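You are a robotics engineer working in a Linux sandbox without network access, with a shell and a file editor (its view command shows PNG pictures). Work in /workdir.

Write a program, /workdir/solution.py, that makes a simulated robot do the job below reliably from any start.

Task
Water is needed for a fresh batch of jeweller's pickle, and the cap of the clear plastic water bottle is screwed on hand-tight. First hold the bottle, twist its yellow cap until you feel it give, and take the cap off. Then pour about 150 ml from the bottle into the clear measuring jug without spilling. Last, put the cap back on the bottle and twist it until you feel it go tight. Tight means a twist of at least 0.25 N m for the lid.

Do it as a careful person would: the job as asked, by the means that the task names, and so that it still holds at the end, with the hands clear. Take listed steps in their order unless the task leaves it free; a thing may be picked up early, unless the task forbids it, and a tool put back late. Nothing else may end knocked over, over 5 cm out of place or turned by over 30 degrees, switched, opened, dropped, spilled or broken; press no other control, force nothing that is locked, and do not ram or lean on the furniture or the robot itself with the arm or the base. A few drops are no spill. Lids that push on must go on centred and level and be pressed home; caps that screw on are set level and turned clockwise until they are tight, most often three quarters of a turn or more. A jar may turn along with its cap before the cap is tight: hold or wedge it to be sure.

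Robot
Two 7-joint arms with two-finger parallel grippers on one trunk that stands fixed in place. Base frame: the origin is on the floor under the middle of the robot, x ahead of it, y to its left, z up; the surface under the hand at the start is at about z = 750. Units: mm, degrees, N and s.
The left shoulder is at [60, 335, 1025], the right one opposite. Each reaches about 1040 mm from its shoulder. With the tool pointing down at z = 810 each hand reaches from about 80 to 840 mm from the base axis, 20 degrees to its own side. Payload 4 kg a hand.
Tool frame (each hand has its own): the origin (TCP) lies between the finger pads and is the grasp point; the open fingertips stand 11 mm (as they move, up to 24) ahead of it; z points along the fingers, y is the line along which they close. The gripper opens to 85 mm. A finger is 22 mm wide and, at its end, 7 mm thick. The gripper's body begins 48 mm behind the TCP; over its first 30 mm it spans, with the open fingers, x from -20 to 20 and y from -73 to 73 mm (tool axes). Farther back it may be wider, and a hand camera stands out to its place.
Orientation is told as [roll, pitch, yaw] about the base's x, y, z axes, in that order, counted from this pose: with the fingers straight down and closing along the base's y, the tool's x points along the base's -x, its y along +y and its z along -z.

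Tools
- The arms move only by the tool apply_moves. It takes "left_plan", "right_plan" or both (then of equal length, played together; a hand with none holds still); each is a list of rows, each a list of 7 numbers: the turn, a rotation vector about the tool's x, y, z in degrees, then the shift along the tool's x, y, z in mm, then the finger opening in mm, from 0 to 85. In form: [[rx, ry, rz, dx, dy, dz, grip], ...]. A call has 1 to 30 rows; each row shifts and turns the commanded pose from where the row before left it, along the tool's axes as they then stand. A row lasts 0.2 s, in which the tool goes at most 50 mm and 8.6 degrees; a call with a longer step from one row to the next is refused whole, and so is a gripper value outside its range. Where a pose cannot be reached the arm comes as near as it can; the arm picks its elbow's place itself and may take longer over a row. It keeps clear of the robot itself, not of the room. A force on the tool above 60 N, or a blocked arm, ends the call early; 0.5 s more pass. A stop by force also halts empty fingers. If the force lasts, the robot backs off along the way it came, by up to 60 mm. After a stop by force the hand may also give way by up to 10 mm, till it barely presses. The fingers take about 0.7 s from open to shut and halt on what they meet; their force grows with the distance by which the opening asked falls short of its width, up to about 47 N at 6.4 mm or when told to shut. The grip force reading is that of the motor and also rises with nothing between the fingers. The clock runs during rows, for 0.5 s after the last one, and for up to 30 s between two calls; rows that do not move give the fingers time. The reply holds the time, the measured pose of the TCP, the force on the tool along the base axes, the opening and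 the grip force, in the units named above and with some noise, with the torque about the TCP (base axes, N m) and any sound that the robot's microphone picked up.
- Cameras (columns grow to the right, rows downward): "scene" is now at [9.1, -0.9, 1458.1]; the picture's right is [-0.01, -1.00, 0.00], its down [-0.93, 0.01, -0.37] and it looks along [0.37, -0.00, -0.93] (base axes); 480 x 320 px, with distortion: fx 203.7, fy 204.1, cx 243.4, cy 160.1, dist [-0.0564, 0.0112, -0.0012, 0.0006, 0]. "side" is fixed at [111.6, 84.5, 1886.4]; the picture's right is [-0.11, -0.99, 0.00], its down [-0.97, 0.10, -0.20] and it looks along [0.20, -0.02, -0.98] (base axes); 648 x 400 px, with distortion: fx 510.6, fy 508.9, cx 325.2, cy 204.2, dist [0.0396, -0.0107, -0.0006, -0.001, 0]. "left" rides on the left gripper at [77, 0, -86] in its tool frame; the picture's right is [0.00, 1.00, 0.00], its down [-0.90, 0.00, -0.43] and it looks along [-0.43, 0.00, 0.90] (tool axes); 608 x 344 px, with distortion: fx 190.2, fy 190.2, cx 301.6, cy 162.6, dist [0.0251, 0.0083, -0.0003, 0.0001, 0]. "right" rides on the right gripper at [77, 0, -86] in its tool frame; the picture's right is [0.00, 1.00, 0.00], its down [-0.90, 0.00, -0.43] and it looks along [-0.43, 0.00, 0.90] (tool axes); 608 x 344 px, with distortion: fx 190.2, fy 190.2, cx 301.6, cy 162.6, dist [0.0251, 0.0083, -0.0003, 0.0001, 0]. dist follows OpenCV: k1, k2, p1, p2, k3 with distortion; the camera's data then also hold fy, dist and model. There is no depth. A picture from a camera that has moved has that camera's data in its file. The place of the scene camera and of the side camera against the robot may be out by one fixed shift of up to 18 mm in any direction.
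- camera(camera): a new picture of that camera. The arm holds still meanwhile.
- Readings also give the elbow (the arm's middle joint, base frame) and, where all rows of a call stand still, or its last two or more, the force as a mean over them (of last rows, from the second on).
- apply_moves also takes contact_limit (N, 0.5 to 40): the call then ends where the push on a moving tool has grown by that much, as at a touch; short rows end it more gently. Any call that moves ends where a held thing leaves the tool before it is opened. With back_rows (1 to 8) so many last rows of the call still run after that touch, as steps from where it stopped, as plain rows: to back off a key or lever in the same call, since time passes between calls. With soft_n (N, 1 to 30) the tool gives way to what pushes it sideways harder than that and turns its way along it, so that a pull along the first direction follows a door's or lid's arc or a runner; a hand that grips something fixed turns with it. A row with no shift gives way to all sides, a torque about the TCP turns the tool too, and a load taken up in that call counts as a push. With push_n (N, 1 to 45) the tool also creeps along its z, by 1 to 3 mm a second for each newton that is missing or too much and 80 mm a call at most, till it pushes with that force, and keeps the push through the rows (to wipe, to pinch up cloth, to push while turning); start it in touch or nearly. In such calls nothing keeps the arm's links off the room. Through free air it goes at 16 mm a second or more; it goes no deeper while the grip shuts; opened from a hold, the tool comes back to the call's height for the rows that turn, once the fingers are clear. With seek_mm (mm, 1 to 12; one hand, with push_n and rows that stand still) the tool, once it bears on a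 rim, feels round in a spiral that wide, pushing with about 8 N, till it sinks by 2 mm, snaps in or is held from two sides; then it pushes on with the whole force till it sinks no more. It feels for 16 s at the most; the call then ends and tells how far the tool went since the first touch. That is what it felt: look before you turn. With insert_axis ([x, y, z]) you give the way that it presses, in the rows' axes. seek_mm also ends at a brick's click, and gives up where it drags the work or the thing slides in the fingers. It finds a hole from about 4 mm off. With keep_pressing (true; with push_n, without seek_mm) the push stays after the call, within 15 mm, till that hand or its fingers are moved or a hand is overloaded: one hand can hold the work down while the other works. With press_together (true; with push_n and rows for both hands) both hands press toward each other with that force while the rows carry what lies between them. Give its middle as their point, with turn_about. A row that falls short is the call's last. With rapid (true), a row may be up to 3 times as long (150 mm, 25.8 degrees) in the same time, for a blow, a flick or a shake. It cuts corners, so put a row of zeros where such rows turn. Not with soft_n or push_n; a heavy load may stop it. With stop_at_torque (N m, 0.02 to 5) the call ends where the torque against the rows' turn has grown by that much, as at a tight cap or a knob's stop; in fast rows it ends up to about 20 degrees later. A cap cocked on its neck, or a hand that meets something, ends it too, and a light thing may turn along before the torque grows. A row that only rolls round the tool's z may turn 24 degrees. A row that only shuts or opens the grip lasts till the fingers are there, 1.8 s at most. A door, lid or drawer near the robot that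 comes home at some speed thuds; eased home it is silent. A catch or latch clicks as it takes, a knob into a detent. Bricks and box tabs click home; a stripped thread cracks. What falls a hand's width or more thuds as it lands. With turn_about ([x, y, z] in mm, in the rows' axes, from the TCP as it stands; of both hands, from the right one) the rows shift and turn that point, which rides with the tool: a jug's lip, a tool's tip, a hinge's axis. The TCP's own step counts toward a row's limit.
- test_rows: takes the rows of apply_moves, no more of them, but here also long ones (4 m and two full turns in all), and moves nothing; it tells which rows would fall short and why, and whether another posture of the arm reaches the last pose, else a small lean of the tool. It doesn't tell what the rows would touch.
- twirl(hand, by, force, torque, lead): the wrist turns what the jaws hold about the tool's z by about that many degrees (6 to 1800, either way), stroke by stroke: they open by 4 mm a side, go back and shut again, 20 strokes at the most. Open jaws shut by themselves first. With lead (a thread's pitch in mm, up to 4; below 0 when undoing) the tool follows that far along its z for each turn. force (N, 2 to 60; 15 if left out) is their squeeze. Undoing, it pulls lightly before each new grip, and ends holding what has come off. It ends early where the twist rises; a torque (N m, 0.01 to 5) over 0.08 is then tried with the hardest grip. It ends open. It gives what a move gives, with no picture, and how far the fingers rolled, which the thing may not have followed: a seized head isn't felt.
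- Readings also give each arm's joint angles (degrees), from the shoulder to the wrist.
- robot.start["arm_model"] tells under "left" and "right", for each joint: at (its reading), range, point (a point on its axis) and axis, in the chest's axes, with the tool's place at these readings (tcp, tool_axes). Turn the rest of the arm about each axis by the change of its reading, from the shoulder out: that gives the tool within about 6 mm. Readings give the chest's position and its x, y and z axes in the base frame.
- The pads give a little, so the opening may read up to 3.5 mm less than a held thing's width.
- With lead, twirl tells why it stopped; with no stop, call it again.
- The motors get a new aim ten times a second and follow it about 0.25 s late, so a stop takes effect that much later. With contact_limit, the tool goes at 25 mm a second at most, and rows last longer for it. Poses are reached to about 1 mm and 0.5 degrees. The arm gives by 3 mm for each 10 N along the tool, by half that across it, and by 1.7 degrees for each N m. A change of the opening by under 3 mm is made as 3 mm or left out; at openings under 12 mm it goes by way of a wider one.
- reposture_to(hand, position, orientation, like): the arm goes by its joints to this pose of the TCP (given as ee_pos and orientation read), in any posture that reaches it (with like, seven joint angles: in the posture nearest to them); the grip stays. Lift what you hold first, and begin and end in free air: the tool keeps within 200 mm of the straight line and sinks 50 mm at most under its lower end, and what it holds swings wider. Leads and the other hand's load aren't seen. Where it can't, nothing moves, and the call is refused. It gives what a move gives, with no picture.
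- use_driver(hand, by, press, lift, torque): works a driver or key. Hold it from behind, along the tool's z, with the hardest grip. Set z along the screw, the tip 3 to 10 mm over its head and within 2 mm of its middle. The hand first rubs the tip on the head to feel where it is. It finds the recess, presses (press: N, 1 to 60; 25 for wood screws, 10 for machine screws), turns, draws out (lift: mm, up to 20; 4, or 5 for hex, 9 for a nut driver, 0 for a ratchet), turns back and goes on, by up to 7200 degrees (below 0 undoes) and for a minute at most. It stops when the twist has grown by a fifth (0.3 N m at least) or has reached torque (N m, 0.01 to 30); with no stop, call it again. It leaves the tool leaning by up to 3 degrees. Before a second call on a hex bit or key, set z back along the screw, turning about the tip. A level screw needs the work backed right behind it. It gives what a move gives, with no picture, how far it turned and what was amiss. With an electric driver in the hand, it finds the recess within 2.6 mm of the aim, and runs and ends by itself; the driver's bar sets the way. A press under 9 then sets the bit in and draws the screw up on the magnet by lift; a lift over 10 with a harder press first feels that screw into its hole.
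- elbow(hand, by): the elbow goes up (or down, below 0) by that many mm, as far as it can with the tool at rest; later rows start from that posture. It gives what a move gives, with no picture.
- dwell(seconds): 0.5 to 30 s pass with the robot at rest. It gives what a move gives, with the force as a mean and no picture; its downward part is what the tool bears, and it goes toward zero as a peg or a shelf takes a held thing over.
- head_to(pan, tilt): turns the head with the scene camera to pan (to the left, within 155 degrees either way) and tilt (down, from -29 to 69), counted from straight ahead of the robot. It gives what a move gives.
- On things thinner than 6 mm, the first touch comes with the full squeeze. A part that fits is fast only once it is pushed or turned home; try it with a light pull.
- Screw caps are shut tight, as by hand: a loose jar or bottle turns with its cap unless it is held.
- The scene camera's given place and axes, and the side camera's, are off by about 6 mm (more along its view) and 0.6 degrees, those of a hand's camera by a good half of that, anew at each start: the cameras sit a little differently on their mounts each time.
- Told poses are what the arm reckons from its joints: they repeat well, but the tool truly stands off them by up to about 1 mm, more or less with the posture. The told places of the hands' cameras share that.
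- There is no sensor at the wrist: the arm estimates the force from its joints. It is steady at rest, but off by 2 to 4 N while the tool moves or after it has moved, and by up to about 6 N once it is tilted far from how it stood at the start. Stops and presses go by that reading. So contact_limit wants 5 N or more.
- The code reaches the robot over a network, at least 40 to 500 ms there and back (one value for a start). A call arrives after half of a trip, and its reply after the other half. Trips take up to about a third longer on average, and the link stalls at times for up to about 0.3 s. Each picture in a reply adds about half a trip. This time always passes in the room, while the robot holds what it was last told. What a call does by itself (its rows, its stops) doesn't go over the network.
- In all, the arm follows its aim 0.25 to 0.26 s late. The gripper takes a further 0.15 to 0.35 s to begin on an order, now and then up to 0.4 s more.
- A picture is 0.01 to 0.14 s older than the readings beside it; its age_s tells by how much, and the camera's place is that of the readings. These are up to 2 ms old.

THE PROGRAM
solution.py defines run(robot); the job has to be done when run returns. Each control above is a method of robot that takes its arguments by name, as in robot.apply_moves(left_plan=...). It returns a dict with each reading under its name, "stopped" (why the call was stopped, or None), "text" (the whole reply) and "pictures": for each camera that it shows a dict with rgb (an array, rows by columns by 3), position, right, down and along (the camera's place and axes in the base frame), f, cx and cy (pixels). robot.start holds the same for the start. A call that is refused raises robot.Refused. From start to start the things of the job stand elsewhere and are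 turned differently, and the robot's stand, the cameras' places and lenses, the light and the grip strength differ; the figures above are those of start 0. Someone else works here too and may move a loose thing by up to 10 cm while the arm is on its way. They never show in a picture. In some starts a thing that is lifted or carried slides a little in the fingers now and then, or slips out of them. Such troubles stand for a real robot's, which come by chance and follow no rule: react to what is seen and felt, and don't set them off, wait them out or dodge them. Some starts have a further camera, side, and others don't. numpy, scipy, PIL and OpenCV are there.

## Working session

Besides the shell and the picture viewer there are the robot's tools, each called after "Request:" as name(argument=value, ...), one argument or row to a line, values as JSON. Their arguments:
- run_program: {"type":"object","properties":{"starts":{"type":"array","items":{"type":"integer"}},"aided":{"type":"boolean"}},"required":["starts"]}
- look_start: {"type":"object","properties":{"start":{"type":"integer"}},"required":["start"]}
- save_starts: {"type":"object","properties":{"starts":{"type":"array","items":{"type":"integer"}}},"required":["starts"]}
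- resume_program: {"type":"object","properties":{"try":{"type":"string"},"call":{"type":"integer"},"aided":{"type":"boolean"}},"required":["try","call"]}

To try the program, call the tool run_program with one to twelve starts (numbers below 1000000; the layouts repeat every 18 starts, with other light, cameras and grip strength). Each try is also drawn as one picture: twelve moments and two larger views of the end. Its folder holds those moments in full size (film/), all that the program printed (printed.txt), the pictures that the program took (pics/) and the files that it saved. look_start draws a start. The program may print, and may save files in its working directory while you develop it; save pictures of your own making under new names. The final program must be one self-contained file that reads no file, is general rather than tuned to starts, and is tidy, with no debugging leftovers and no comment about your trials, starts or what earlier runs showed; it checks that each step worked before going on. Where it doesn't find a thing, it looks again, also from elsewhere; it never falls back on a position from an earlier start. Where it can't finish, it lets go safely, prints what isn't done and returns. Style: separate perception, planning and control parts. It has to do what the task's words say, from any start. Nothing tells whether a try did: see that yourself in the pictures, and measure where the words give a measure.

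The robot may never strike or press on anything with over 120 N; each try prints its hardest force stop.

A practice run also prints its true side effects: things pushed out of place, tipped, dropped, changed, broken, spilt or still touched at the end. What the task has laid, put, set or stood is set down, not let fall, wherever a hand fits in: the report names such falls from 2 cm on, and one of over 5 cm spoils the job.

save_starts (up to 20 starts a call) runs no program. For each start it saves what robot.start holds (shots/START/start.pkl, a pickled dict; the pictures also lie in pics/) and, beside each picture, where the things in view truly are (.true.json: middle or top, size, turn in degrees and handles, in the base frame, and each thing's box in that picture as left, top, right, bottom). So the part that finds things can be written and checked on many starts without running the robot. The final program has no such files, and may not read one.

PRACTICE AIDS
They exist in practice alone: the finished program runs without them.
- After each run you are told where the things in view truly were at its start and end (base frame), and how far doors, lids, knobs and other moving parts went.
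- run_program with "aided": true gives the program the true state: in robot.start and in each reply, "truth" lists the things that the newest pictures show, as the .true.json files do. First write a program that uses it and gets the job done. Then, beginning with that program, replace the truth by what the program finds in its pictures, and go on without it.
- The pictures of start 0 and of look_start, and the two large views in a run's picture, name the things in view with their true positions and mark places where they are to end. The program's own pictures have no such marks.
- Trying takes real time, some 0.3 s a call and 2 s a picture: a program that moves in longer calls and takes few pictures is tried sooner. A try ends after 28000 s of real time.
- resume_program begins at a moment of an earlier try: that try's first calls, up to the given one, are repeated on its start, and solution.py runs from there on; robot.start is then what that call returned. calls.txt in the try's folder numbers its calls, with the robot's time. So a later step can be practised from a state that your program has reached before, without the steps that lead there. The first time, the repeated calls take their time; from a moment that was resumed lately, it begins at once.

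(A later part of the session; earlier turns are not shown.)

```bash
cd /workdir; ls; wc -l src/main.py; sed -n 1,420p src/main.py
```

```text
__pycache__
dev
pics
runs
shots
solution.py
src
start0
1418 src/main.py
"""Uncap the water bottle, pour 150 ml into the measuring jug, and cap the bottle again.

The left hand holds the bottle from the side and reads its water level with the hand camera;
the right hand works the cap from above. Units: mm, degrees, ml, N and N m, in the base frame.
"""
from contextlib import suppress
from functools import cached_property, partial
from typing import NamedTuple

import cv2
import numpy as np
from scipy import ndimage, optimize
from scipy.spatial.transform import Rotation

# ======================================================================================
# The things and the robot
# ======================================================================================

TABLE = 750.0
DOSE = 150.0
DOSE_TOLERANCE = 8.0
TIGHT_TORQUE = 0.65
FIRM_TORQUE = 0.4
LEAST_TURN = 200.0  # a cap that binds sooner is cocked


class Band(NamedTuple):
    """An upright yellow cylinder on the bottle; heights count from the bottle's foot."""
    radius: float
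    bottom: float
    top: float


CAP = Band(15.5, 198.0, 215.5)  # with the tamper ring under it
RING = Band(15.0, 197.5, 202.0)  # stays on the neck
LOOSE_CAP = Band(15.5, 0.0, 12.5)  # lying on the table
CAP_WIDTH = 31.3
CAP_LEAD = 3.2
CAP_GRIP_HEIGHT = TABLE + 226.0
CAP_REST_HEIGHT = TABLE + 23.0  # the same grip, with the cap on the table
CAP_SLIDE_LIMIT = 8.0
CAP_SUNK = 6.0  # a loose cap lies lower than this, once it is over the neck and not on its rim

BOTTLE_RADIUS = 32.0
BOTTLE_WIDTH = 59.0
MOUTH_HEIGHT = 212.0
MOUTH_RADIUS = 11.5
INSIDE_HEIGHTS = (2.0, 128.0, 134.0, 140.0, 150.0, 160.0, 170.0, 180.0, 188.0, MOUTH_HEIGHT)
INSIDE_RADII = (30.0, 30.0, 29.2, 27.7, 24.0, 20.0, 16.0, 12.5, MOUTH_RADIUS, MOUTH_RADIUS)
BODY_GRIP_HEIGHT = 114.0
BODY_GRIP_PITCH = 15.0
BODY_GRIP_DRAG = 3.8  # the closing fingers lean the neck this far away from the hand
BOTTLE_SLIDE_LIMIT = 14.0

JUG_RIM = (58.5, 142.0)  # radius and height
JUG_FOOT = (48.5, 4.0)
JUG_HANDLE_REACH = 105.0
JUG_SUPPORT = 0.55  # of its edges in a picture
WATER_CONTRAST = 0.025
RING_CONTRAST = 0.08

LOOK_HEIGHT = TABLE + 300.0
TRAVEL_HEIGHT = TABLE + 380.0
JUG_AREA = ((390.0, -100.0), (240.0, 480.0))  # middle and half sizes
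JUG_SPOTS = ((360.0, -380.0), (360.0, -120.0))  # to search from
BOTTLE_SPOTS = ((340.0, 40.0), (340.0, 300.0))
CAP_SPOTS = ((340.0, -220.0), (340.0, 20.0))

SHOULDER = {"left": np.array([60.0, 332.0, 1025.0]), "right": np.array([60.0, -332.0, 1025.0])}
UPPER_ARM, FOREARM, HAND_LENGTH = 420.8, 314.3, 309.5
# Distance behind the TCP, half width and half thickness of the open hand and the wrist.
HAND_OUTLINE = ((-11, 55, 11), (20, 65, 15), (50, 75, 20), (80, 75, 25), (110, 60, 40),
                (150, 48, 48), (190, 48, 48), (230, 48, 48), (270, 52, 52), (310, 55, 55),
                (350, 45, 45))
CAMERA_OUTLINE = ((100, -25, -65), (100, 25, -65), (60, -25, -65), (60, 25, -65))
OPEN = 85.0
UP = np.array([0.0, 0.0, 1.0])
FINGERS_DOWN = np.diag([-1.0, 1.0, -1.0])


class Trouble(Exception):
    """A step did not work and could not be put right."""


# ======================================================================================
# Geometry
# ======================================================================================

class Pose(NamedTuple):
    position: np.ndarray
    rotation: np.ndarray

    def shifted(self, shift):
        return Pose(self.position + shift, self.rotation)

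    def at_height(self, height):
        return Pose(point(self.position, height), self.rotation)

    def rolled(self, angle):
        return Pose(self.position, self.rotation @ turn(UP, angle))

    def to_base(self, points):
        return self.position + np.asarray(points, float) @ self.rotation.T

    def to_tool(self, points):
        return (np.asarray(points, float) - self.position) @ self.rotation


def point(place, height):
    return np.array([place[0], place[1], height], float)


def heading(azimuth):
    angle = np.radians(azimuth)
    return np.stack([np.cos(angle), np.sin(angle), np.zeros_like(angle)], -1)


def turn(axis, angle):
    return Rotation.from_rotvec(np.asarray(axis, float) * angle, degrees=True).as_matrix()


def turn_between(first, second):
    return Rotation.from_matrix(first.T @ second).as_rotvec(degrees=True)


def distance(first, second):
    return np.linalg.norm(np.subtract(first, second), axis=-1)


def wrap(angle):
    return (angle + 180.0) % 360.0 - 180.0


def grid(xs, ys):
    return np.stack(np.meshgrid(xs, ys, indexing="ij"), -1).astype(float)


def lifted(places, height):
    return np.concatenate([places, np.full(places.shape[:-1] + (1,), float(height))], -1)


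# ======================================================================================
# Perception
# ======================================================================================

class Blob(NamedTuple):
    """The convex outline of a yellow patch in a picture, in pixels."""
    middle: np.ndarray
    area: float
    width: float
    bottom: float
    colour: float = 1.0


def outline_of(pixels):
    moments = cv2.moments(cv2.convexHull(np.asarray(pixels, np.float32)))
    area = max(moments["m00"], 1e-6)
    middle = np.array([moments["m10"], moments["m01"]]) / area
    return Blob(middle, area, np.ptp(pixels[:, 0]), pixels[:, 1].max())


class View:
    """A picture with its camera model and the images that are derived from it."""

    def __init__(self, picture):
        self.rgb = np.asarray(picture["rgb"], np.float32)
        self.origin = np.array(picture["position"], float)
        self.axes = np.array([picture["right"], picture["down"], picture["along"]], float)
        self.focal = np.array([picture["f"], picture.get("fy", picture["f"])], float)
        self.centre = np.array([picture["cx"], picture["cy"]], float)
        self.lens = np.array(picture.get("dist", np.zeros(5)), float)

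    def _distort(self, flat):
        k1, k2, p1, p2, k3 = self.lens
        x, y = flat[..., 0], flat[..., 1]
        r2 = x * x + y * y
        gain = 1 + r2 * (k1 + r2 * (k2 + r2 * k3))
        return np.stack([x * gain + 2 * p1 * x * y + p2 * (r2 + 2 * x * x),
                         y * gain + p1 * (r2 + 2 * y * y) + 2 * p2 * x * y], -1)

    def project(self, points):
        """Pixels of points; what lies far outside the field of view lands outside the picture."""
        local = (np.asarray(points, float) - self.origin) @ self.axes.T
        flat = local[..., :2] / np.maximum(local[..., 2:], 1e-3)
        outside = (flat ** 2).sum(-1, keepdims=True) > 5.0
        return np.where(outside, -999.0, self.centre + self.focal * self._distort(flat))

    def ray(self, pixel):
        seen = (np.asarray(pixel, float) - self.centre) / self.focal
        flat = seen
        for _ in range(12):
            flat = flat + seen - self._distort(flat)
        direction = np.append(flat, 1.0) @ self.axes
        return direction / np.linalg.norm(direction)

    @staticmethod
    def sample(image, pixels):
        """Values of an image at pixels, and zero outside it."""
        where = [pixels[..., 1], pixels[..., 0]]
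        return ndimage.map_coordinates(image, where, order=1, output=np.float32)

    def _log(self, blur):
        return np.log(cv2.GaussianBlur(self.rgb, (0, 0), blur) + 6.0)

    @cached_property
    def yellowness(self):
        red, green, blue = np.moveaxis(cv2.GaussianBlur(self.rgb, (0, 0), 0.7), -1, 0)
        return (np.minimum(red, green) - blue) / (np.maximum(red, green) + 12.0)

    @cached_property
    def yellow_blobs(self):
        """Patches of the cap's yellow, each cut out where its colour has fallen by half."""
        zoom = 2
        fine = cv2.resize(cv2.GaussianBlur(self.rgb, (0, 0), 0.7), None, fx=zoom, fy=zoom)
        red, green, blue = np.moveaxis(fine, -1, 0)
        chroma = np.minimum(red, green) - blue
        purity = chroma / (np.maximum(red, green) + 12.0)
        pure = ndimage.binary_closing((purity > 0.38) & (green < 1.12 * red), np.ones((5, 5)))
        labels, _ = ndimage.label(pure)
        corners = np.array([[0.2, 0.2], [0.2, 0.8], [0.8, 0.2], [0.8, 0.8]])
        blobs = []
        for label, spans in enumerate(ndimage.find_objects(labels), 1):
            box = tuple(slice(max(span.start - 4, 0), span.stop + 4) for span in spans)
            core = labels[box] == label
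            if core.sum() < 12 * zoom ** 2:
                continue
            ground, body = np.median(chroma[box][~core]), np.percentile(chroma[box][core], 25)
            rows, columns = np.nonzero(ndimage.binary_dilation(core, iterations=3)
                                       & (chroma[box] >= min(body, (ground + body) / 2)))
            pixels = np.column_stack([columns + box[1].start, rows + box[0].start])
            outline = outline_of((pixels[:, None] + corners).reshape(-1, 2) / zoom - 0.5)
            blobs.append(outline._replace(colour=np.percentile(purity[box][core], 80)))
        return blobs

    @cached_property
    def edge_field(self):
        """Edge directions as doubled angles; faint and strong edges count almost alike."""
        grey = self._log(0.8).mean(-1)
        gx, gy = cv2.Sobel(grey, cv2.CV_32F, 1, 0), cv2.Sobel(grey, cv2.CV_32F, 0, 1)
        energy = gx * gx + gy * gy
        weight = 1.0 / (energy + 4.0 * np.median(energy) + 1e-9)
        return [cv2.GaussianBlur(part * weight, (0, 0), 1.0)
                for part in (gx * gx - gy * gy, 2 * gx * gy)]

    def edge_support(self, points, tangents):
        """How well the picture's edges run along a curve, point by point, from -1 to 1."""
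        pixels = self.project(points)
        along = self.project(points + tangents) - pixels
        tx, ty = np.moveaxis(along / (np.linalg.norm(along, axis=-1, keepdims=True) + 1e-9), -1, 0)
        cosine, sine = (self.sample(part, pixels) for part in self.edge_field)
        return -(cosine * (tx * tx - ty * ty) + sine * 2 * tx * ty)

    @cached_property
    def water_tint(self):
        """Green against red, which tells water from air and is blind to the label's blue."""
        log = self._log(0.8)
        return log[..., 1] - log[..., 0]

    def bare_table(self, seeds):
        """Mask of the smooth, wood-coloured surface that most of the seed places lie on."""
        log = self._log(1.2)
        features = np.dstack([log.mean(-1), log[..., 0] - log[..., 1], log[..., 1] - log[..., 2]])
        pixels = self.project(lifted(seeds, TABLE)).astype(int)
        columns, rows = pixels[((pixels >= 0) & (pixels < log.shape[1::-1])).all(-1)].T
        warm = features[rows, columns][features[rows, columns, 1] > 0.02]
        if len(warm) < 30:
            return np.zeros(log.shape[:2], np.float32)
        light, redness, yellowness = np.moveaxis(features - np.median(warm, 0), -1, 0)
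        wooden = ((light > -0.9) & (light < 0.7) & (redness > -0.14) & (redness < 0.22)
                  & (abs(yellowness - 0.6 * redness) < 0.08))
        slopes = [cv2.Sobel(features * np.float32([1, 3, 3]), cv2.CV_32F, *order) / 8
                  for order in ((0, 1), (1, 0))]
        smooth = np.sqrt(np.square(slopes).sum((0, -1))) < 0.05
        labels, count = ndimage.label(ndimage.binary_opening(wooden & smooth, np.ones((3, 3))))
        seeded = np.bincount(labels[rows, columns], minlength=count + 1) > 0.12 * len(rows)
        seeded[0] = False
        rest, _ = ndimage.label(~seeded[labels], np.ones((3, 3)))
        specks = np.bincount(rest.ravel()) < 60
        return (seeded[labels] | specks[rest]).astype(np.float32)


CIRCLE = heading(np.arange(0.0, 360.0, 9.0))


def band_outline(view, band, foot, axis=UP):
    """The outline that a band of the bottle has in a view."""
    across = CIRCLE - np.outer(CIRCLE @ axis, axis)
    rims = [foot + band.radius * across + height * axis for height in (band.bottom, band.top)]
    return outline_of(view.project(np.concatenate(rims)))


def place_from_above(view, blob, band):
    """Where a standing bottle is if the blob is its band, and the blob's relative size."""
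    def on_band(pixel):
        ray = view.ray(pixel)
        drop = TABLE + (band.bottom + band.top) / 2 - view.origin[2]
        return (view.origin + ray * drop / min(ray[2], -0.05))[:2]

    seen = place = on_band(blob.middle)
    for _ in range(3):
        expected = band_outline(view, band, point(place, TABLE))
        place = place + seen - on_band(expected.middle)
    return place, np.sqrt(blob.area / expected.area)


def within_work_area(place):
    return 120.0 < place[0] < 700.0 and abs(place[1]) < 600.0


def cap_sightings(view, band):
    """Places where the view may show the cap, each with its likeness from 0 to 1."""
    sightings = []
    for blob in view.yellow_blobs:
        place, size = place_from_above(view, blob, band)
        if within_work_area(place) and 0.5 < size < 1.5:
            colour = np.clip((blob.colour - 0.35) / 0.25, 0.1, 1.0)
            sightings.append((place, colour * np.exp(-(np.log(size) / 0.35) ** 2)))
    return sightings


def cap_candidates(views, band):
    """Places of the cap, those first on which the views agree best."""
    sightings = [cap_sightings(view, band) for view in views]

    def support(place):
        return sum(max((likeness * np.exp(-(distance(place, other) / 40.0) ** 2)
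                        for other, likeness in seen), default=0.0) for seen in sightings)

    candidates = []
    for place in sorted((place for seen in sightings for place, _ in seen), key=support)[::-1]:
        if support(place) > 0.25 and all(distance(place, other) > 40.0 for other in candidates):
            candidates.append(place)
    return candidates


def cap_near(view, guess, band=CAP, reach=170.0):
    """The place of the cap in a near view from above, or None."""
    near = [(likeness * np.exp(-(distance(place, guess) / reach) ** 2), place)
            for place, likeness in cap_sightings(view, band)
            if likeness > 0.5 and distance(place, guess) < reach]
    return max(near, key=lambda pair: pair[0])[1] if near else None


def neck_near(view, guess):
    """The place of the open neck in a near view from above, by its thin ring, or None."""
    steps = np.arange(-24.0, 24.1, 0.4)
    places = guess + grid(steps, steps)
    middles = lifted(places, TABLE + (RING.bottom + RING.top) / 2)[..., None, :]
    on_ring, outside = (view.sample(view.yellowness, view.project(middles + radius * CIRCLE)).mean(-1)
                        for radius in (RING.radius - 0.7, RING.radius + 3.0))
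    score = on_ring - outside
    best = np.unravel_index(np.argmax(score), score.shape)
    note("neck", score[best])
    return places[best] if score[best] > RING_CONTRAST else None


def band_offset(view, band, foot, axis=UP):
    """How far a band that the left camera sees from its side lies off its place, or None."""
    def misfit(offset, blob):
        expected = band_outline(view, band, foot + offset, axis)
        return [expected.middle[0] - blob.middle[0], expected.bottom - blob.bottom,
                expected.width - blob.width]

    width = band_outline(view, band, foot, axis).width
    fits = [optimize.least_squares(misfit, np.ones(3), diff_step=0.02, args=(blob,), max_nfev=20).x
            for blob in view.yellow_blobs if 0.6 * width < blob.width < 1.5 * width]
    return min(fits, key=np.linalg.norm, default=None)


def cap_is_at(view, place):
    """Whether a view from the side shows the cap at a place."""
    offset = band_offset(view, CAP, point(place, TABLE))
    if offset is None:
        return False
    sight = point(place, TABLE + CAP.bottom) - view.origin
    along = offset @ sight / (sight @ sight)
    note("approach", along, offset - along * sight)
    return abs(along) < 0.22 and np.linalg.norm(offset - along * sight) < 15.0


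def held_cap_depth(view, hand):
    """How far ahead of the TCP the top of a held cap is, from its far edge, or None."""
    depths = np.arange(-25.0, 30.0, 0.25)
    edges = CAP.radius * heading(np.arange(160.0, 201.0, 5.0)) + depths[:, None, None] * UP
    colour = view.sample(view.yellowness, view.project(hand.to_base(edges))).mean(-1)
    rise = ndimage.gaussian_filter1d(np.clip(colour, 0.13, 0.38), 4.0, order=1)
    return depths[np.argmax(rise)] if rise.max() > 0.006 else None


def jug_likeness(view, places):
    """Edge support for the jug's rim, foot and flanks, if it stood at each of the places."""
    feet = lifted(places, TABLE)[..., None, :]
    tangents = np.cross(UP, CIRCLE)
    score = sum(view.edge_support(feet + radius * CIRCLE + height * UP, tangents).mean(-1)
                for radius, height in (JUG_RIM, JUG_FOOT))
    flare = (JUG_RIM[0] - JUG_FOOT[0]) / (JUG_RIM[1] - JUG_FOOT[1])
    eye = view.origin - feet[..., 0, :]
    cone = (JUG_FOOT[0] + flare * eye[..., 2]) / np.maximum(np.hypot(eye[..., 0], eye[..., 1]), 1)
    spread = np.arccos(np.minimum(cone, 1.0))
    heights = np.linspace(10.0, JUG_RIM[1] - 7.0, 10)[:, None]
    for sign in (-1, 1):
        out = heading(np.degrees(np.arctan2(eye[..., 1], eye[..., 0]) + sign * spread))[..., None, :]
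        flank = feet + out * (JUG_FOOT[0] + flare * heights) + heights * UP
        score += 0.25 * (cone < 0.9) * view.edge_support(flank, out * flare + UP).mean(-1)
    return score


def best_jug_place(views, middle, span):
    """The likeliest place of the jug around a middle, and its mean support in the views."""
    steps = [np.arange(-half, half + 1.0, 5.0) for half in span]
    places = np.asarray(middle) + grid(*steps)
    score = sum(ndimage.maximum_filter(jug_likeness(view, places), 3) for view in views)
    score = ndimage.uniform_filter(score, 3) / len(views)
    best = np.unravel_index(np.argmax(score), score.shape)
    return places[best], score[best]


def water_level(view, foot):
    """Height of the water in the upright bottle, and the contrast of its surface's outline."""
    away = foot - view.origin
```

```bash
cd /workdir; sed -n 420,860p src/main.py
```

```text
    away = foot - view.origin
    arc = heading(np.degrees(np.arctan2(away[1], away[0])) + np.arange(-125.0, 126.0, 5.0))
    levels = np.arange(15.0, 175.0, 0.5)
    radii = np.interp(levels, INSIDE_HEIGHTS, INSIDE_RADII)
    rims = foot + levels[:, None, None] * UP + radii[:, None, None] * arc
    pixels = view.project(rims)
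    outward = view.project(rims + arc) - pixels
    outward /= np.linalg.norm(outward, axis=-1, keepdims=True) + 1e-9
    step = sum(-np.sign(margin) / 2 * view.sample(view.water_tint, pixels + margin * outward)
               for margin in (-2.0, -1.0, 1.0, 2.0))
    contrast = ndimage.gaussian_filter1d(np.clip(step, -0.08, 0.08).mean(-1), 2.0)
    best = np.argmax(contrast)
    return levels[best], contrast[best]


class Inspection(NamedTuple):
    """What the left camera shows of the open bottle; the slide is in the tool's axes."""
    volume: float
    slide: np.ndarray

    @property
    def has_slid(self):
        return np.hypot(self.slide[0] / 1.4, self.slide[2] / 3.0) > 1.0


class TableMap:
    """How tall things may be on each spot of the table, carved out of several views.

    The thing that is to be handled, at the given place, is left out.
    """

    CELL = 5.0
    CORNER = np.array([-100.0, -750.0])
    LEVELS = (170.0, 130.0, 85.0, 45.0, 0.0)
    TALLEST = 200.0

    def __init__(self, views, place):
        self.places = self.CORNER + self.CELL * grid(np.arange(180), np.arange(310))
        seeds = self.places[distance(self.places, place) < 170.0]
        self.heights = np.full(self.places.shape[:2], self.TALLEST)
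        for view in views:
            bare = view.bare_table(seeds)
            for level in self.LEVELS:
                seen = view.sample(bare, view.project(lifted(self.places, TABLE + level))) > 0.5
                self.heights[seen] = np.minimum(self.heights[seen], level)
        edge = self._front_edge(place)
        self.heights[distance(self.places, place) < BOTTLE_RADIUS + 25.0] = 0.0
        self.bare = ndimage.binary_closing(self.heights == 0.0, np.ones((4, 4)))
        self.bare[:edge] = False
        self.heights[self.bare] = 0.0
        self._clear_front(edge)

    def _front_edge(self, place):
        """The row at which the table ends, on the way from a place toward the robot."""
        row, column = self._cells(np.asarray(place))
        shares = (self.heights[:row + 1, max(column - 70, 0):column + 30] == 0.0).mean(-1)
        inside = np.flatnonzero(shares >= 0.7 * shares.max())[-1]
        return np.flatnonzero(np.append(True, shares[:inside] < 0.4 * shares.max()))[-1]

    def _clear_front(self, edge):
        """Nothing stands before the table's front edge, nor beside its front strip."""
        on_table = np.flatnonzero(self.bare.sum(0) > 15)
        if len(on_table):
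            self.heights[:edge + 4] = 0.0
            self.heights[:edge + 30, on_table[-1] - 3:] = 0.0

    def add(self, place, radius, height):
        covered = distance(self.places, place[:2]) < radius
        self.heights[covered] = np.maximum(self.heights[covered], height)
        self.bare[covered] = False

    def _cells(self, points):
        cells = np.rint((points[..., :2] - self.CORNER) / self.CELL).astype(int)
        return tuple(np.moveaxis(np.clip(cells, 0, np.array(self.heights.shape) - 1), -1, 0))

    def is_bare(self, points):
        return self.bare[self._cells(points)]

    def is_free(self, points):
        return self.heights[self._cells(points)] <= points[..., 2] - TABLE


# ======================================================================================
# Planning
# ======================================================================================

def wrist_reach(side, pose):
    return distance(pose.position - HAND_LENGTH * pose.rotation[:, 2], SHOULDER[side])


def joint_angles(side, pose, flipped=False):
    """The posture with the elbow on top; flipped chooses the wrist's other branch."""
    reach = pose.position - HAND_LENGTH * pose.rotation[:, 2] - SHOULDER[side]
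    span = np.clip(np.linalg.norm(reach), UPPER_ARM - FOREARM + 1, UPPER_ARM + FOREARM - 1)
    bend = np.arccos((span ** 2 - UPPER_ARM ** 2 - FOREARM ** 2) / (2 * UPPER_ARM * FOREARM))
    rise = np.arctan2(FOREARM * np.sin(bend), UPPER_ARM + FOREARM * np.cos(bend))
    swing = np.degrees(np.arctan2(reach[1], reach[0]))
    lean = np.degrees(np.arctan2(np.hypot(reach[0], reach[1]), reach[2]) - rise)
    forearm = turn(UP, swing) @ turn((0, 1, 0), lean + np.degrees(bend))
    hand = forearm.T @ pose.rotation @ turn(UP, 180.0)
    twist = np.degrees(np.arctan2(hand[1, 2], hand[0, 2]))
    nod = np.degrees(np.arccos(np.clip(hand[2, 2], -1.0, 1.0)))
    roll = np.degrees(np.arctan2(hand[2, 1], -hand[2, 0]))
    if flipped:
        twist, nod, roll = wrap(twist + 180.0), -nod, wrap(roll + 180.0)
    sign = 1.0 if side == "left" else -1.0
    return np.array([-sign * swing, lean, 0.0, np.degrees(bend), sign * twist, nod, sign * roll])


def tool_pose(side, angles):
    """The pose that the joint angles give."""
    sign = 1.0 if side == "left" else -1.0
    q1, q2, q3, q4, q5, q6, q7 = angles
    upper = turn(UP, -sign * q1) @ turn((0, 1, 0), q2)
    fore = upper @ turn(UP, sign * q3) @ turn((0, 1, 0), q4)
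    hand = fore @ turn(UP, sign * q5) @ turn((0, 1, 0), q6) @ turn(UP, sign * q7 + 180.0)
    links = UPPER_ARM * upper + FOREARM * fore + HAND_LENGTH * hand
    return Pose(SHOULDER[side] + links[:, 2], hand)


def overhead_pose(side, place, height, wrist=0.0):
    """Fingers straight down over a place, rolled so that the last joint stands at wrist."""
    pose = Pose(point(place, height), FINGERS_DOWN)
    sign = 1.0 if side == "left" else -1.0
    return pose.rolled(sign * (wrist - joint_angles(side, pose)[6]))


def body_grip(place, azimuth):
    """The left hand round the standing bottle, pointing along an azimuth, camera on top."""
    pitch = np.radians(BODY_GRIP_PITCH)
    along = heading(azimuth) * np.cos(pitch) - UP * np.sin(pitch)
    top = heading(azimuth) * np.sin(pitch) + UP * np.cos(pitch)
    rotation = np.column_stack([top, np.cross(along, top), along])
    return Pose(point(place, TABLE + BODY_GRIP_HEIGHT), rotation)


def approach_pose(grip, back, up):
    level = point(grip.rotation[:, 2], 0.0)
    return grip.shifted(up * UP - back * level / np.linalg.norm(level))


APPROACH = ((110.0, 150.0), (75.0, 75.0), (40.0, 15.0))  # back and up from the grip
FOOT_IN_TOOL = body_grip((0.0, 0.0), 0.0).to_tool(TABLE * UP)


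def hand_surface(margin, faces):
    """Points on the hand's back (face -1), on its camera's side (face 1) or on both."""
    return np.array([[face * thickness, share * (width + margin), -behind]
                     for behind, width, thickness in HAND_OUTLINE
                     for share in (-1.0, -0.5, 0.0, 0.5, 1.0) for face in faces])


def plan_work_place(table, bottle, jug):
    """The place nearest to the bottle where both hands can work on it, and the grip's azimuth."""
    steps = np.arange(-300.0, 301.0, 10.0)
    places = (bottle + grid(steps, steps)).reshape(-1, 2)
    places = places[distance(places, SHOULDER["right"][:2]) < 620.0]
    stays = distance(places, bottle) < 1.0
    disc = np.concatenate([radius * CIRCLE[::2, :2] for radius in (0.0, 25.0, 50.0)])
    fits = stays | (distance(places, jug) > 190.0)
    for share in np.linspace(0.2, 1.0, 9):
        passed = bottle + share * (places - bottle)
        fits &= stays | (table.is_bare(passed[:, None] + disc).all(-1)
                         & (distance(passed, jug) > min(160.0, distance(bottle, jug) - 5.0)))
    places, stays = places[fits], stays[fits]
    options = []
    for azimuth in np.arange(-115.0, -54.0, 5.0):
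        grip = body_grip((0.0, 0.0), azimuth)
        good = np.ones(len(places), bool)
        for back, up in APPROACH + ((0.0, 0.0),):
            pose = approach_pose(grip, back, up)
            hand = lifted(places, 0.0)[:, None] + pose.to_base(hand_surface(10.0, (-1,)))
            good &= table.is_free(hand).all(-1)
            good &= (distance(hand[..., :2], jug) > 110.0).all(-1)
            good &= wrist_reach("left", pose.shifted(lifted(places, 0.0))) > 280.0
        cost = distance(places, bottle) + 100.0 * ~stays + abs(azimuth + 90.0)
        options += [(value, azimuth, place) for value, place in zip(cost[good], places[good])]
    if not options:
        return None
    _, azimuth, place = min(options, key=lambda option: option[0])
    return place, azimuth


def add_work_place(table, grip, jug):
    """Enter the jug, the bottle and the left hand that holds it in a map."""
    table.add(jug, JUG_HANDLE_REACH, JUG_RIM[1] + 10.0)
    for behind, width, _ in HAND_OUTLINE:
        height = MOUTH_HEIGHT + 20.0 if behind < 50 else TRAVEL_HEIGHT - TABLE
        table.add(grip.to_base((0.0, 0.0, -behind)), width + 10.0, height)
    return table


def blockage(table, places, rotation):
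    """How many points of a hand would meet something if it reached down to each of the places."""
    outline = np.concatenate([hand_surface(0.0, (-1, 1)), CAMERA_OUTLINE])
    hand = lifted(places, CAP_REST_HEIGHT)[..., None, :] + outline @ rotation.T
    return (~table.is_free(hand)).sum(-1)


def plan_cap_rest(table, bottle, rotation):
    """The right hand's pose for laying the cap on a roomy spot near the bottle, or None."""
    steps = np.arange(-300.0, 301.0, 10.0)
    places = (bottle + grid(steps, steps)).reshape(-1, 2)
    reach = distance(places, SHOULDER["right"][:2])
    places = places[(reach > 300.0) & (reach < 620.0) & (places[:, 1] < bottle[1])]
    radii = np.arange(0.0, 81.0, 10.0)
    bare = table.is_bare(places[:, None, None] + radii[:, None, None] * CIRCLE[:, :2]).all(-1)
    room = 10.0 * np.cumprod(bare, -1).sum(-1) - 10.0
    options = []
    for roll in (0.0, 45.0, -45.0, 90.0, 135.0):
        rolled = rotation @ turn(UP, roll)
        good = (room >= 30.0) & (blockage(table, places, rolled) == 0)
        cost = distance(places, bottle) - 2.0 * room + 0.2 * abs(roll)
        options += [(value, Pose(point(place, CAP_REST_HEIGHT), rolled))
                    for value, place in zip(cost[good], places[good])]
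    return min(options, key=lambda option: option[0])[1] if options else None


def plan_cap_pick(table, place):
    """The right hand round a cap on the table, rolled to where it has the most room."""
    poses = [overhead_pose("right", place, CAP_REST_HEIGHT, wrist)
             for wrist in (65.0, 35.0, 95.0, 5.0, 125.0, -25.0, -55.0, -85.0)]
    return min(poses, key=lambda pose: blockage(table, place, pose.rotation))


def standby_pose(jug):
    """Where the right hand keeps out of the left one's way, with the jug in its view."""
    place = np.clip(jug[0], 280.0, 400.0), np.clip(jug[1] - 190.0, -620.0, -230.0)
    return Pose(point(place, TABLE + 330.0), FINGERS_DOWN).rolled(180.0)


SLICE = 0.5
SLICE_HEIGHTS = np.arange(INSIDE_HEIGHTS[0] + SLICE / 2, MOUTH_HEIGHT, SLICE)
SLICE_RADII = np.interp(SLICE_HEIGHTS, INSIDE_HEIGHTS, INSIDE_RADII)


def volume_below(level):
    volumes = np.cumsum(np.pi * SLICE_RADII ** 2) * SLICE / 1000.0
    return np.interp(level, SLICE_HEIGHTS + SLICE / 2, volumes)


def volume_kept(tilt):
    """What the open bottle can hold at a tilt from upright."""
    sine, cosine = np.sin(np.radians(tilt)), np.cos(np.radians(tilt))
    floor = SLICE_HEIGHTS * cosine - SLICE_RADII * sine
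    surface = floor[SLICE_HEIGHTS > 150.0].max()
    wet = np.arccos(np.clip(1.0 - (surface - floor) / (SLICE_RADII * sine), -1.0, 1.0))
    return (SLICE_RADII ** 2 * (wet - np.sin(wet) * np.cos(wet))).sum() * SLICE / 1000.0


def tilt_keeping(volume):
    volume = np.clip(volume, volume_kept(104.0), volume_kept(20.0))
    return optimize.brentq(lambda tilt: volume_kept(tilt) - volume, 19.0, 105.0)


class Dosing:
    """Chooses the tilts that pour the dose, and learns from the levels that they leave."""

    LAG = 2.0  # the water stops this many degrees before its surface reaches the lip
    FIRST_SHARE = 0.7

    def __init__(self, full):
        self.full = self.left = full
        self.lag = self.LAG

    @property
    def poured(self):
        return self.full - self.left

    def next_tilts(self):
        """The tilt at which the water starts to run, and the tilt to go to."""
        aim = DOSE if self.poured > 0.0 else self.FIRST_SHARE * DOSE
        return tilt_keeping(self.left) + self.lag, tilt_keeping(self.full - aim) + self.lag

    def learn(self, tilt, volume):
        """Take in a reading after a tilt, as far as it is believable."""
        if volume is not None:
            self.lag = np.clip(tilt - tilt_keeping(volume), self.LAG - 1.2, self.LAG + 1.2)
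        self.left = min(self.left, volume_kept(tilt - self.lag))


class Pouring:
    """Poses of the left hand that roll the bottle onto one finger, with its lip over the jug."""

    LIP_SETBACK = 18.0
    FLOOR = TABLE + JUG_RIM[1] + 12.0
    SLIDE_MARGIN = 22.0

    def __init__(self, jug, azimuth):
        self.jug = jug
        self.upright = body_grip((0.0, 0.0), azimuth).rotation
        self.forward = heading(azimuth - 90.0)
        foot = self.upright @ FOOT_IN_TOOL
        self.lip = foot + MOUTH_HEIGHT * UP + MOUTH_RADIUS * self.forward
        heel = foot - self.SLIDE_MARGIN * UP + BOTTLE_RADIUS * self.forward
        knuckles = [self.upright @ (0.0, side, -50.0) for side in (-68.0, 68.0)]
        self.extremes = np.array([heel] + knuckles)

    def pose(self, tilt):
        tip = turn(np.cross(UP, self.forward), tilt)
        position = point(self.jug, 0.0) - self.LIP_SETBACK * self.forward - tip @ self.lip
        height = self.FLOOR - (self.extremes @ tip.T)[:, 2].min()
        return Pose(point(position, height), tip @ self.upright)

    def tilt_of(self, pose):
        return np.linalg.norm(turn_between(self.upright, pose.rotation))

    def path(self, start, end, step):
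        count = int(abs(end - start) / step) + 1
        return [self.pose(tilt) for tilt in np.linspace(start, end, count + 1)[1:]]

    def strain(self):
        """By how many degrees the arm's joints leave their easy ranges while it pours."""
        angles = np.array([joint_angles("left", self.pose(tilt), True) for tilt in range(0, 101, 10)])
        bend, twist, nod, roll = abs(angles[:, 3:]).T
        excess = (bend - 125.0, 50.0 - bend, twist - 115.0, 28.0 - nod, nod - 105.0, roll - 110.0)
        return sum(max(values.max(), 0.0) for values in excess)


def plan_pouring(jug):
    azimuth = min(np.arange(-135.0, -74.0, 5.0),
                  key=lambda azimuth: Pouring(jug, azimuth).strain() + 0.1 * abs(azimuth + 95.0))
    return Pouring(jug, azimuth)


def carry_path(start, end):
    """A level way for the left hand between two upright poses, bowed away from its shoulder."""
    swing = turn_between(start.rotation, end.rotation)
    path = []
    for share in np.linspace(0.0, 1.0, 13)[1:-1]:
        pose = Pose(start.position + share * (end.position - start.position),
                    start.rotation @ turn(swing, share))
        while wrist_reach("left", pose) < 285.0:
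            pose = pose.shifted((4.0, 0.0, 3.0))
        path.append(pose)
    return path + [end]


# ======================================================================================
# Control
# ======================================================================================

class Link:
    """The robot with its newest readings."""

    def __init__(self, robot):
        self.robot = robot
        self.readings = dict(robot.start)
        self.aims = {}  # the commanded poses, where they are known to differ from the measured ones

    def call(self, control, **arguments):
        try:
            reply = getattr(self.robot, control)(**arguments)
        except self.robot.Refused as refusal:
            raise Trouble(f"the robot refused {control}: {refusal}") from refusal
        self.readings.update(reply)
        if reply.get("stopped") or "push_n" in arguments:
            self.aims.clear()
        return reply

    def look(self, camera):
        return View(self.call("camera", camera=camera)["pictures"][camera])


class Arm:
    """One arm, commanded by poses in the base frame."""

    def __init__(self, link, side):
        self.link, self.side = link, side
        self.opening = OPEN

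    def reading(self, name):
        return np.array(self.link.readings[f"{self.side}_{name}"], float)

    @property
    def pose(self):
        rotation = Rotation.from_euler("xyz", self.reading("orientation"), degrees=True)
        return Pose(self.reading("ee_pos"), rotation.as_matrix() @ FINGERS_DOWN)

    @property
    def aim(self):
        return self.link.aims.get(self.side) or self.pose

    def look(self):
        return self.link.look(self.side)

    def play(self, steps, **limits):
        """Play rows of turns and shifts; True if a limit or an obstacle stopped them."""
        aim = self.aim
        for step in np.array(steps, float):
            aim = Pose(aim.to_base(step[3:]), aim.rotation @ turn(step[:3], 1.0))
        self.link.aims[self.side] = aim
        rows = [[*map(float, step), self.opening] for step in steps]
        for first in range(0, len(rows), 30):
            plan = {f"{self.side}_plan": rows[first:first + 30]}
            if self.link.call("apply_moves", **plan, **limits)["stopped"]:
                return True
        return False

    def follow(self, path, speed=35.0, spin=6.0, **limits):
        """Pass through poses at up to speed mm and spin degrees a row; True if stopped."""
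        steps, last = [], self.aim
        for pose in path:
            shift, swing = pose.position - last.position, turn_between(last.rotation, pose.rotation)
            count = int(max(np.linalg.norm(shift) / speed, np.linalg.norm(swing) / spin)) + 1
            for index in range(count):
                rotation = last.rotation @ turn(swing, index / count)
                steps.append([*(swing / count), *(shift @ rotation / count)])
            last = pose
        return self.play(steps, **limits)

    def go(self, *path, **pace):
        """Move through free air and check the arrival."""
        if not self.follow(path, **pace) and not self.is_at(path[-1]):
            self.link.aims.pop(self.side)
            self.follow(path[-1:], **pace)
        if not self.is_at(path[-1]):
            raise Trouble(f"the {self.side} hand did not get to {path[-1].position.round()}")

    def is_at(self, pose):
        return (distance(self.pose.position, pose.position) < 4.0
                and np.linalg.norm(turn_between(self.pose.rotation, pose.rotation)) < 2.5)

    def _reposture(self, pose, like):
        angles = Rotation.from_matrix(pose.rotation @ FINGERS_DOWN).as_euler("xyz", degrees=True)
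        self.link.call("reposture_to", hand=self.side, position=pose.position.tolist(),
                       orientation=angles.tolist(), like=like.tolist())
        self.link.aims[self.side] = pose

    def swing_to(self, pose, flipped=False):
        """Go by the joints to a pose in free air, in stages if the robot finds no way at once."""
        start, goal = self.reading("joint angles"), joint_angles(self.side, pose, flipped)
        try:
            self._reposture(pose, goal)
        except Trouble:
            floor = min(self.pose.position[2], pose.position[2])
            for share in (0.3, 0.7):
                like = start + share * (goal - start)
                stage = tool_pose(self.side, like)
                self._reposture(stage.at_height(max(stage.position[2], floor)), like)
            self._reposture(pose, goal)
```

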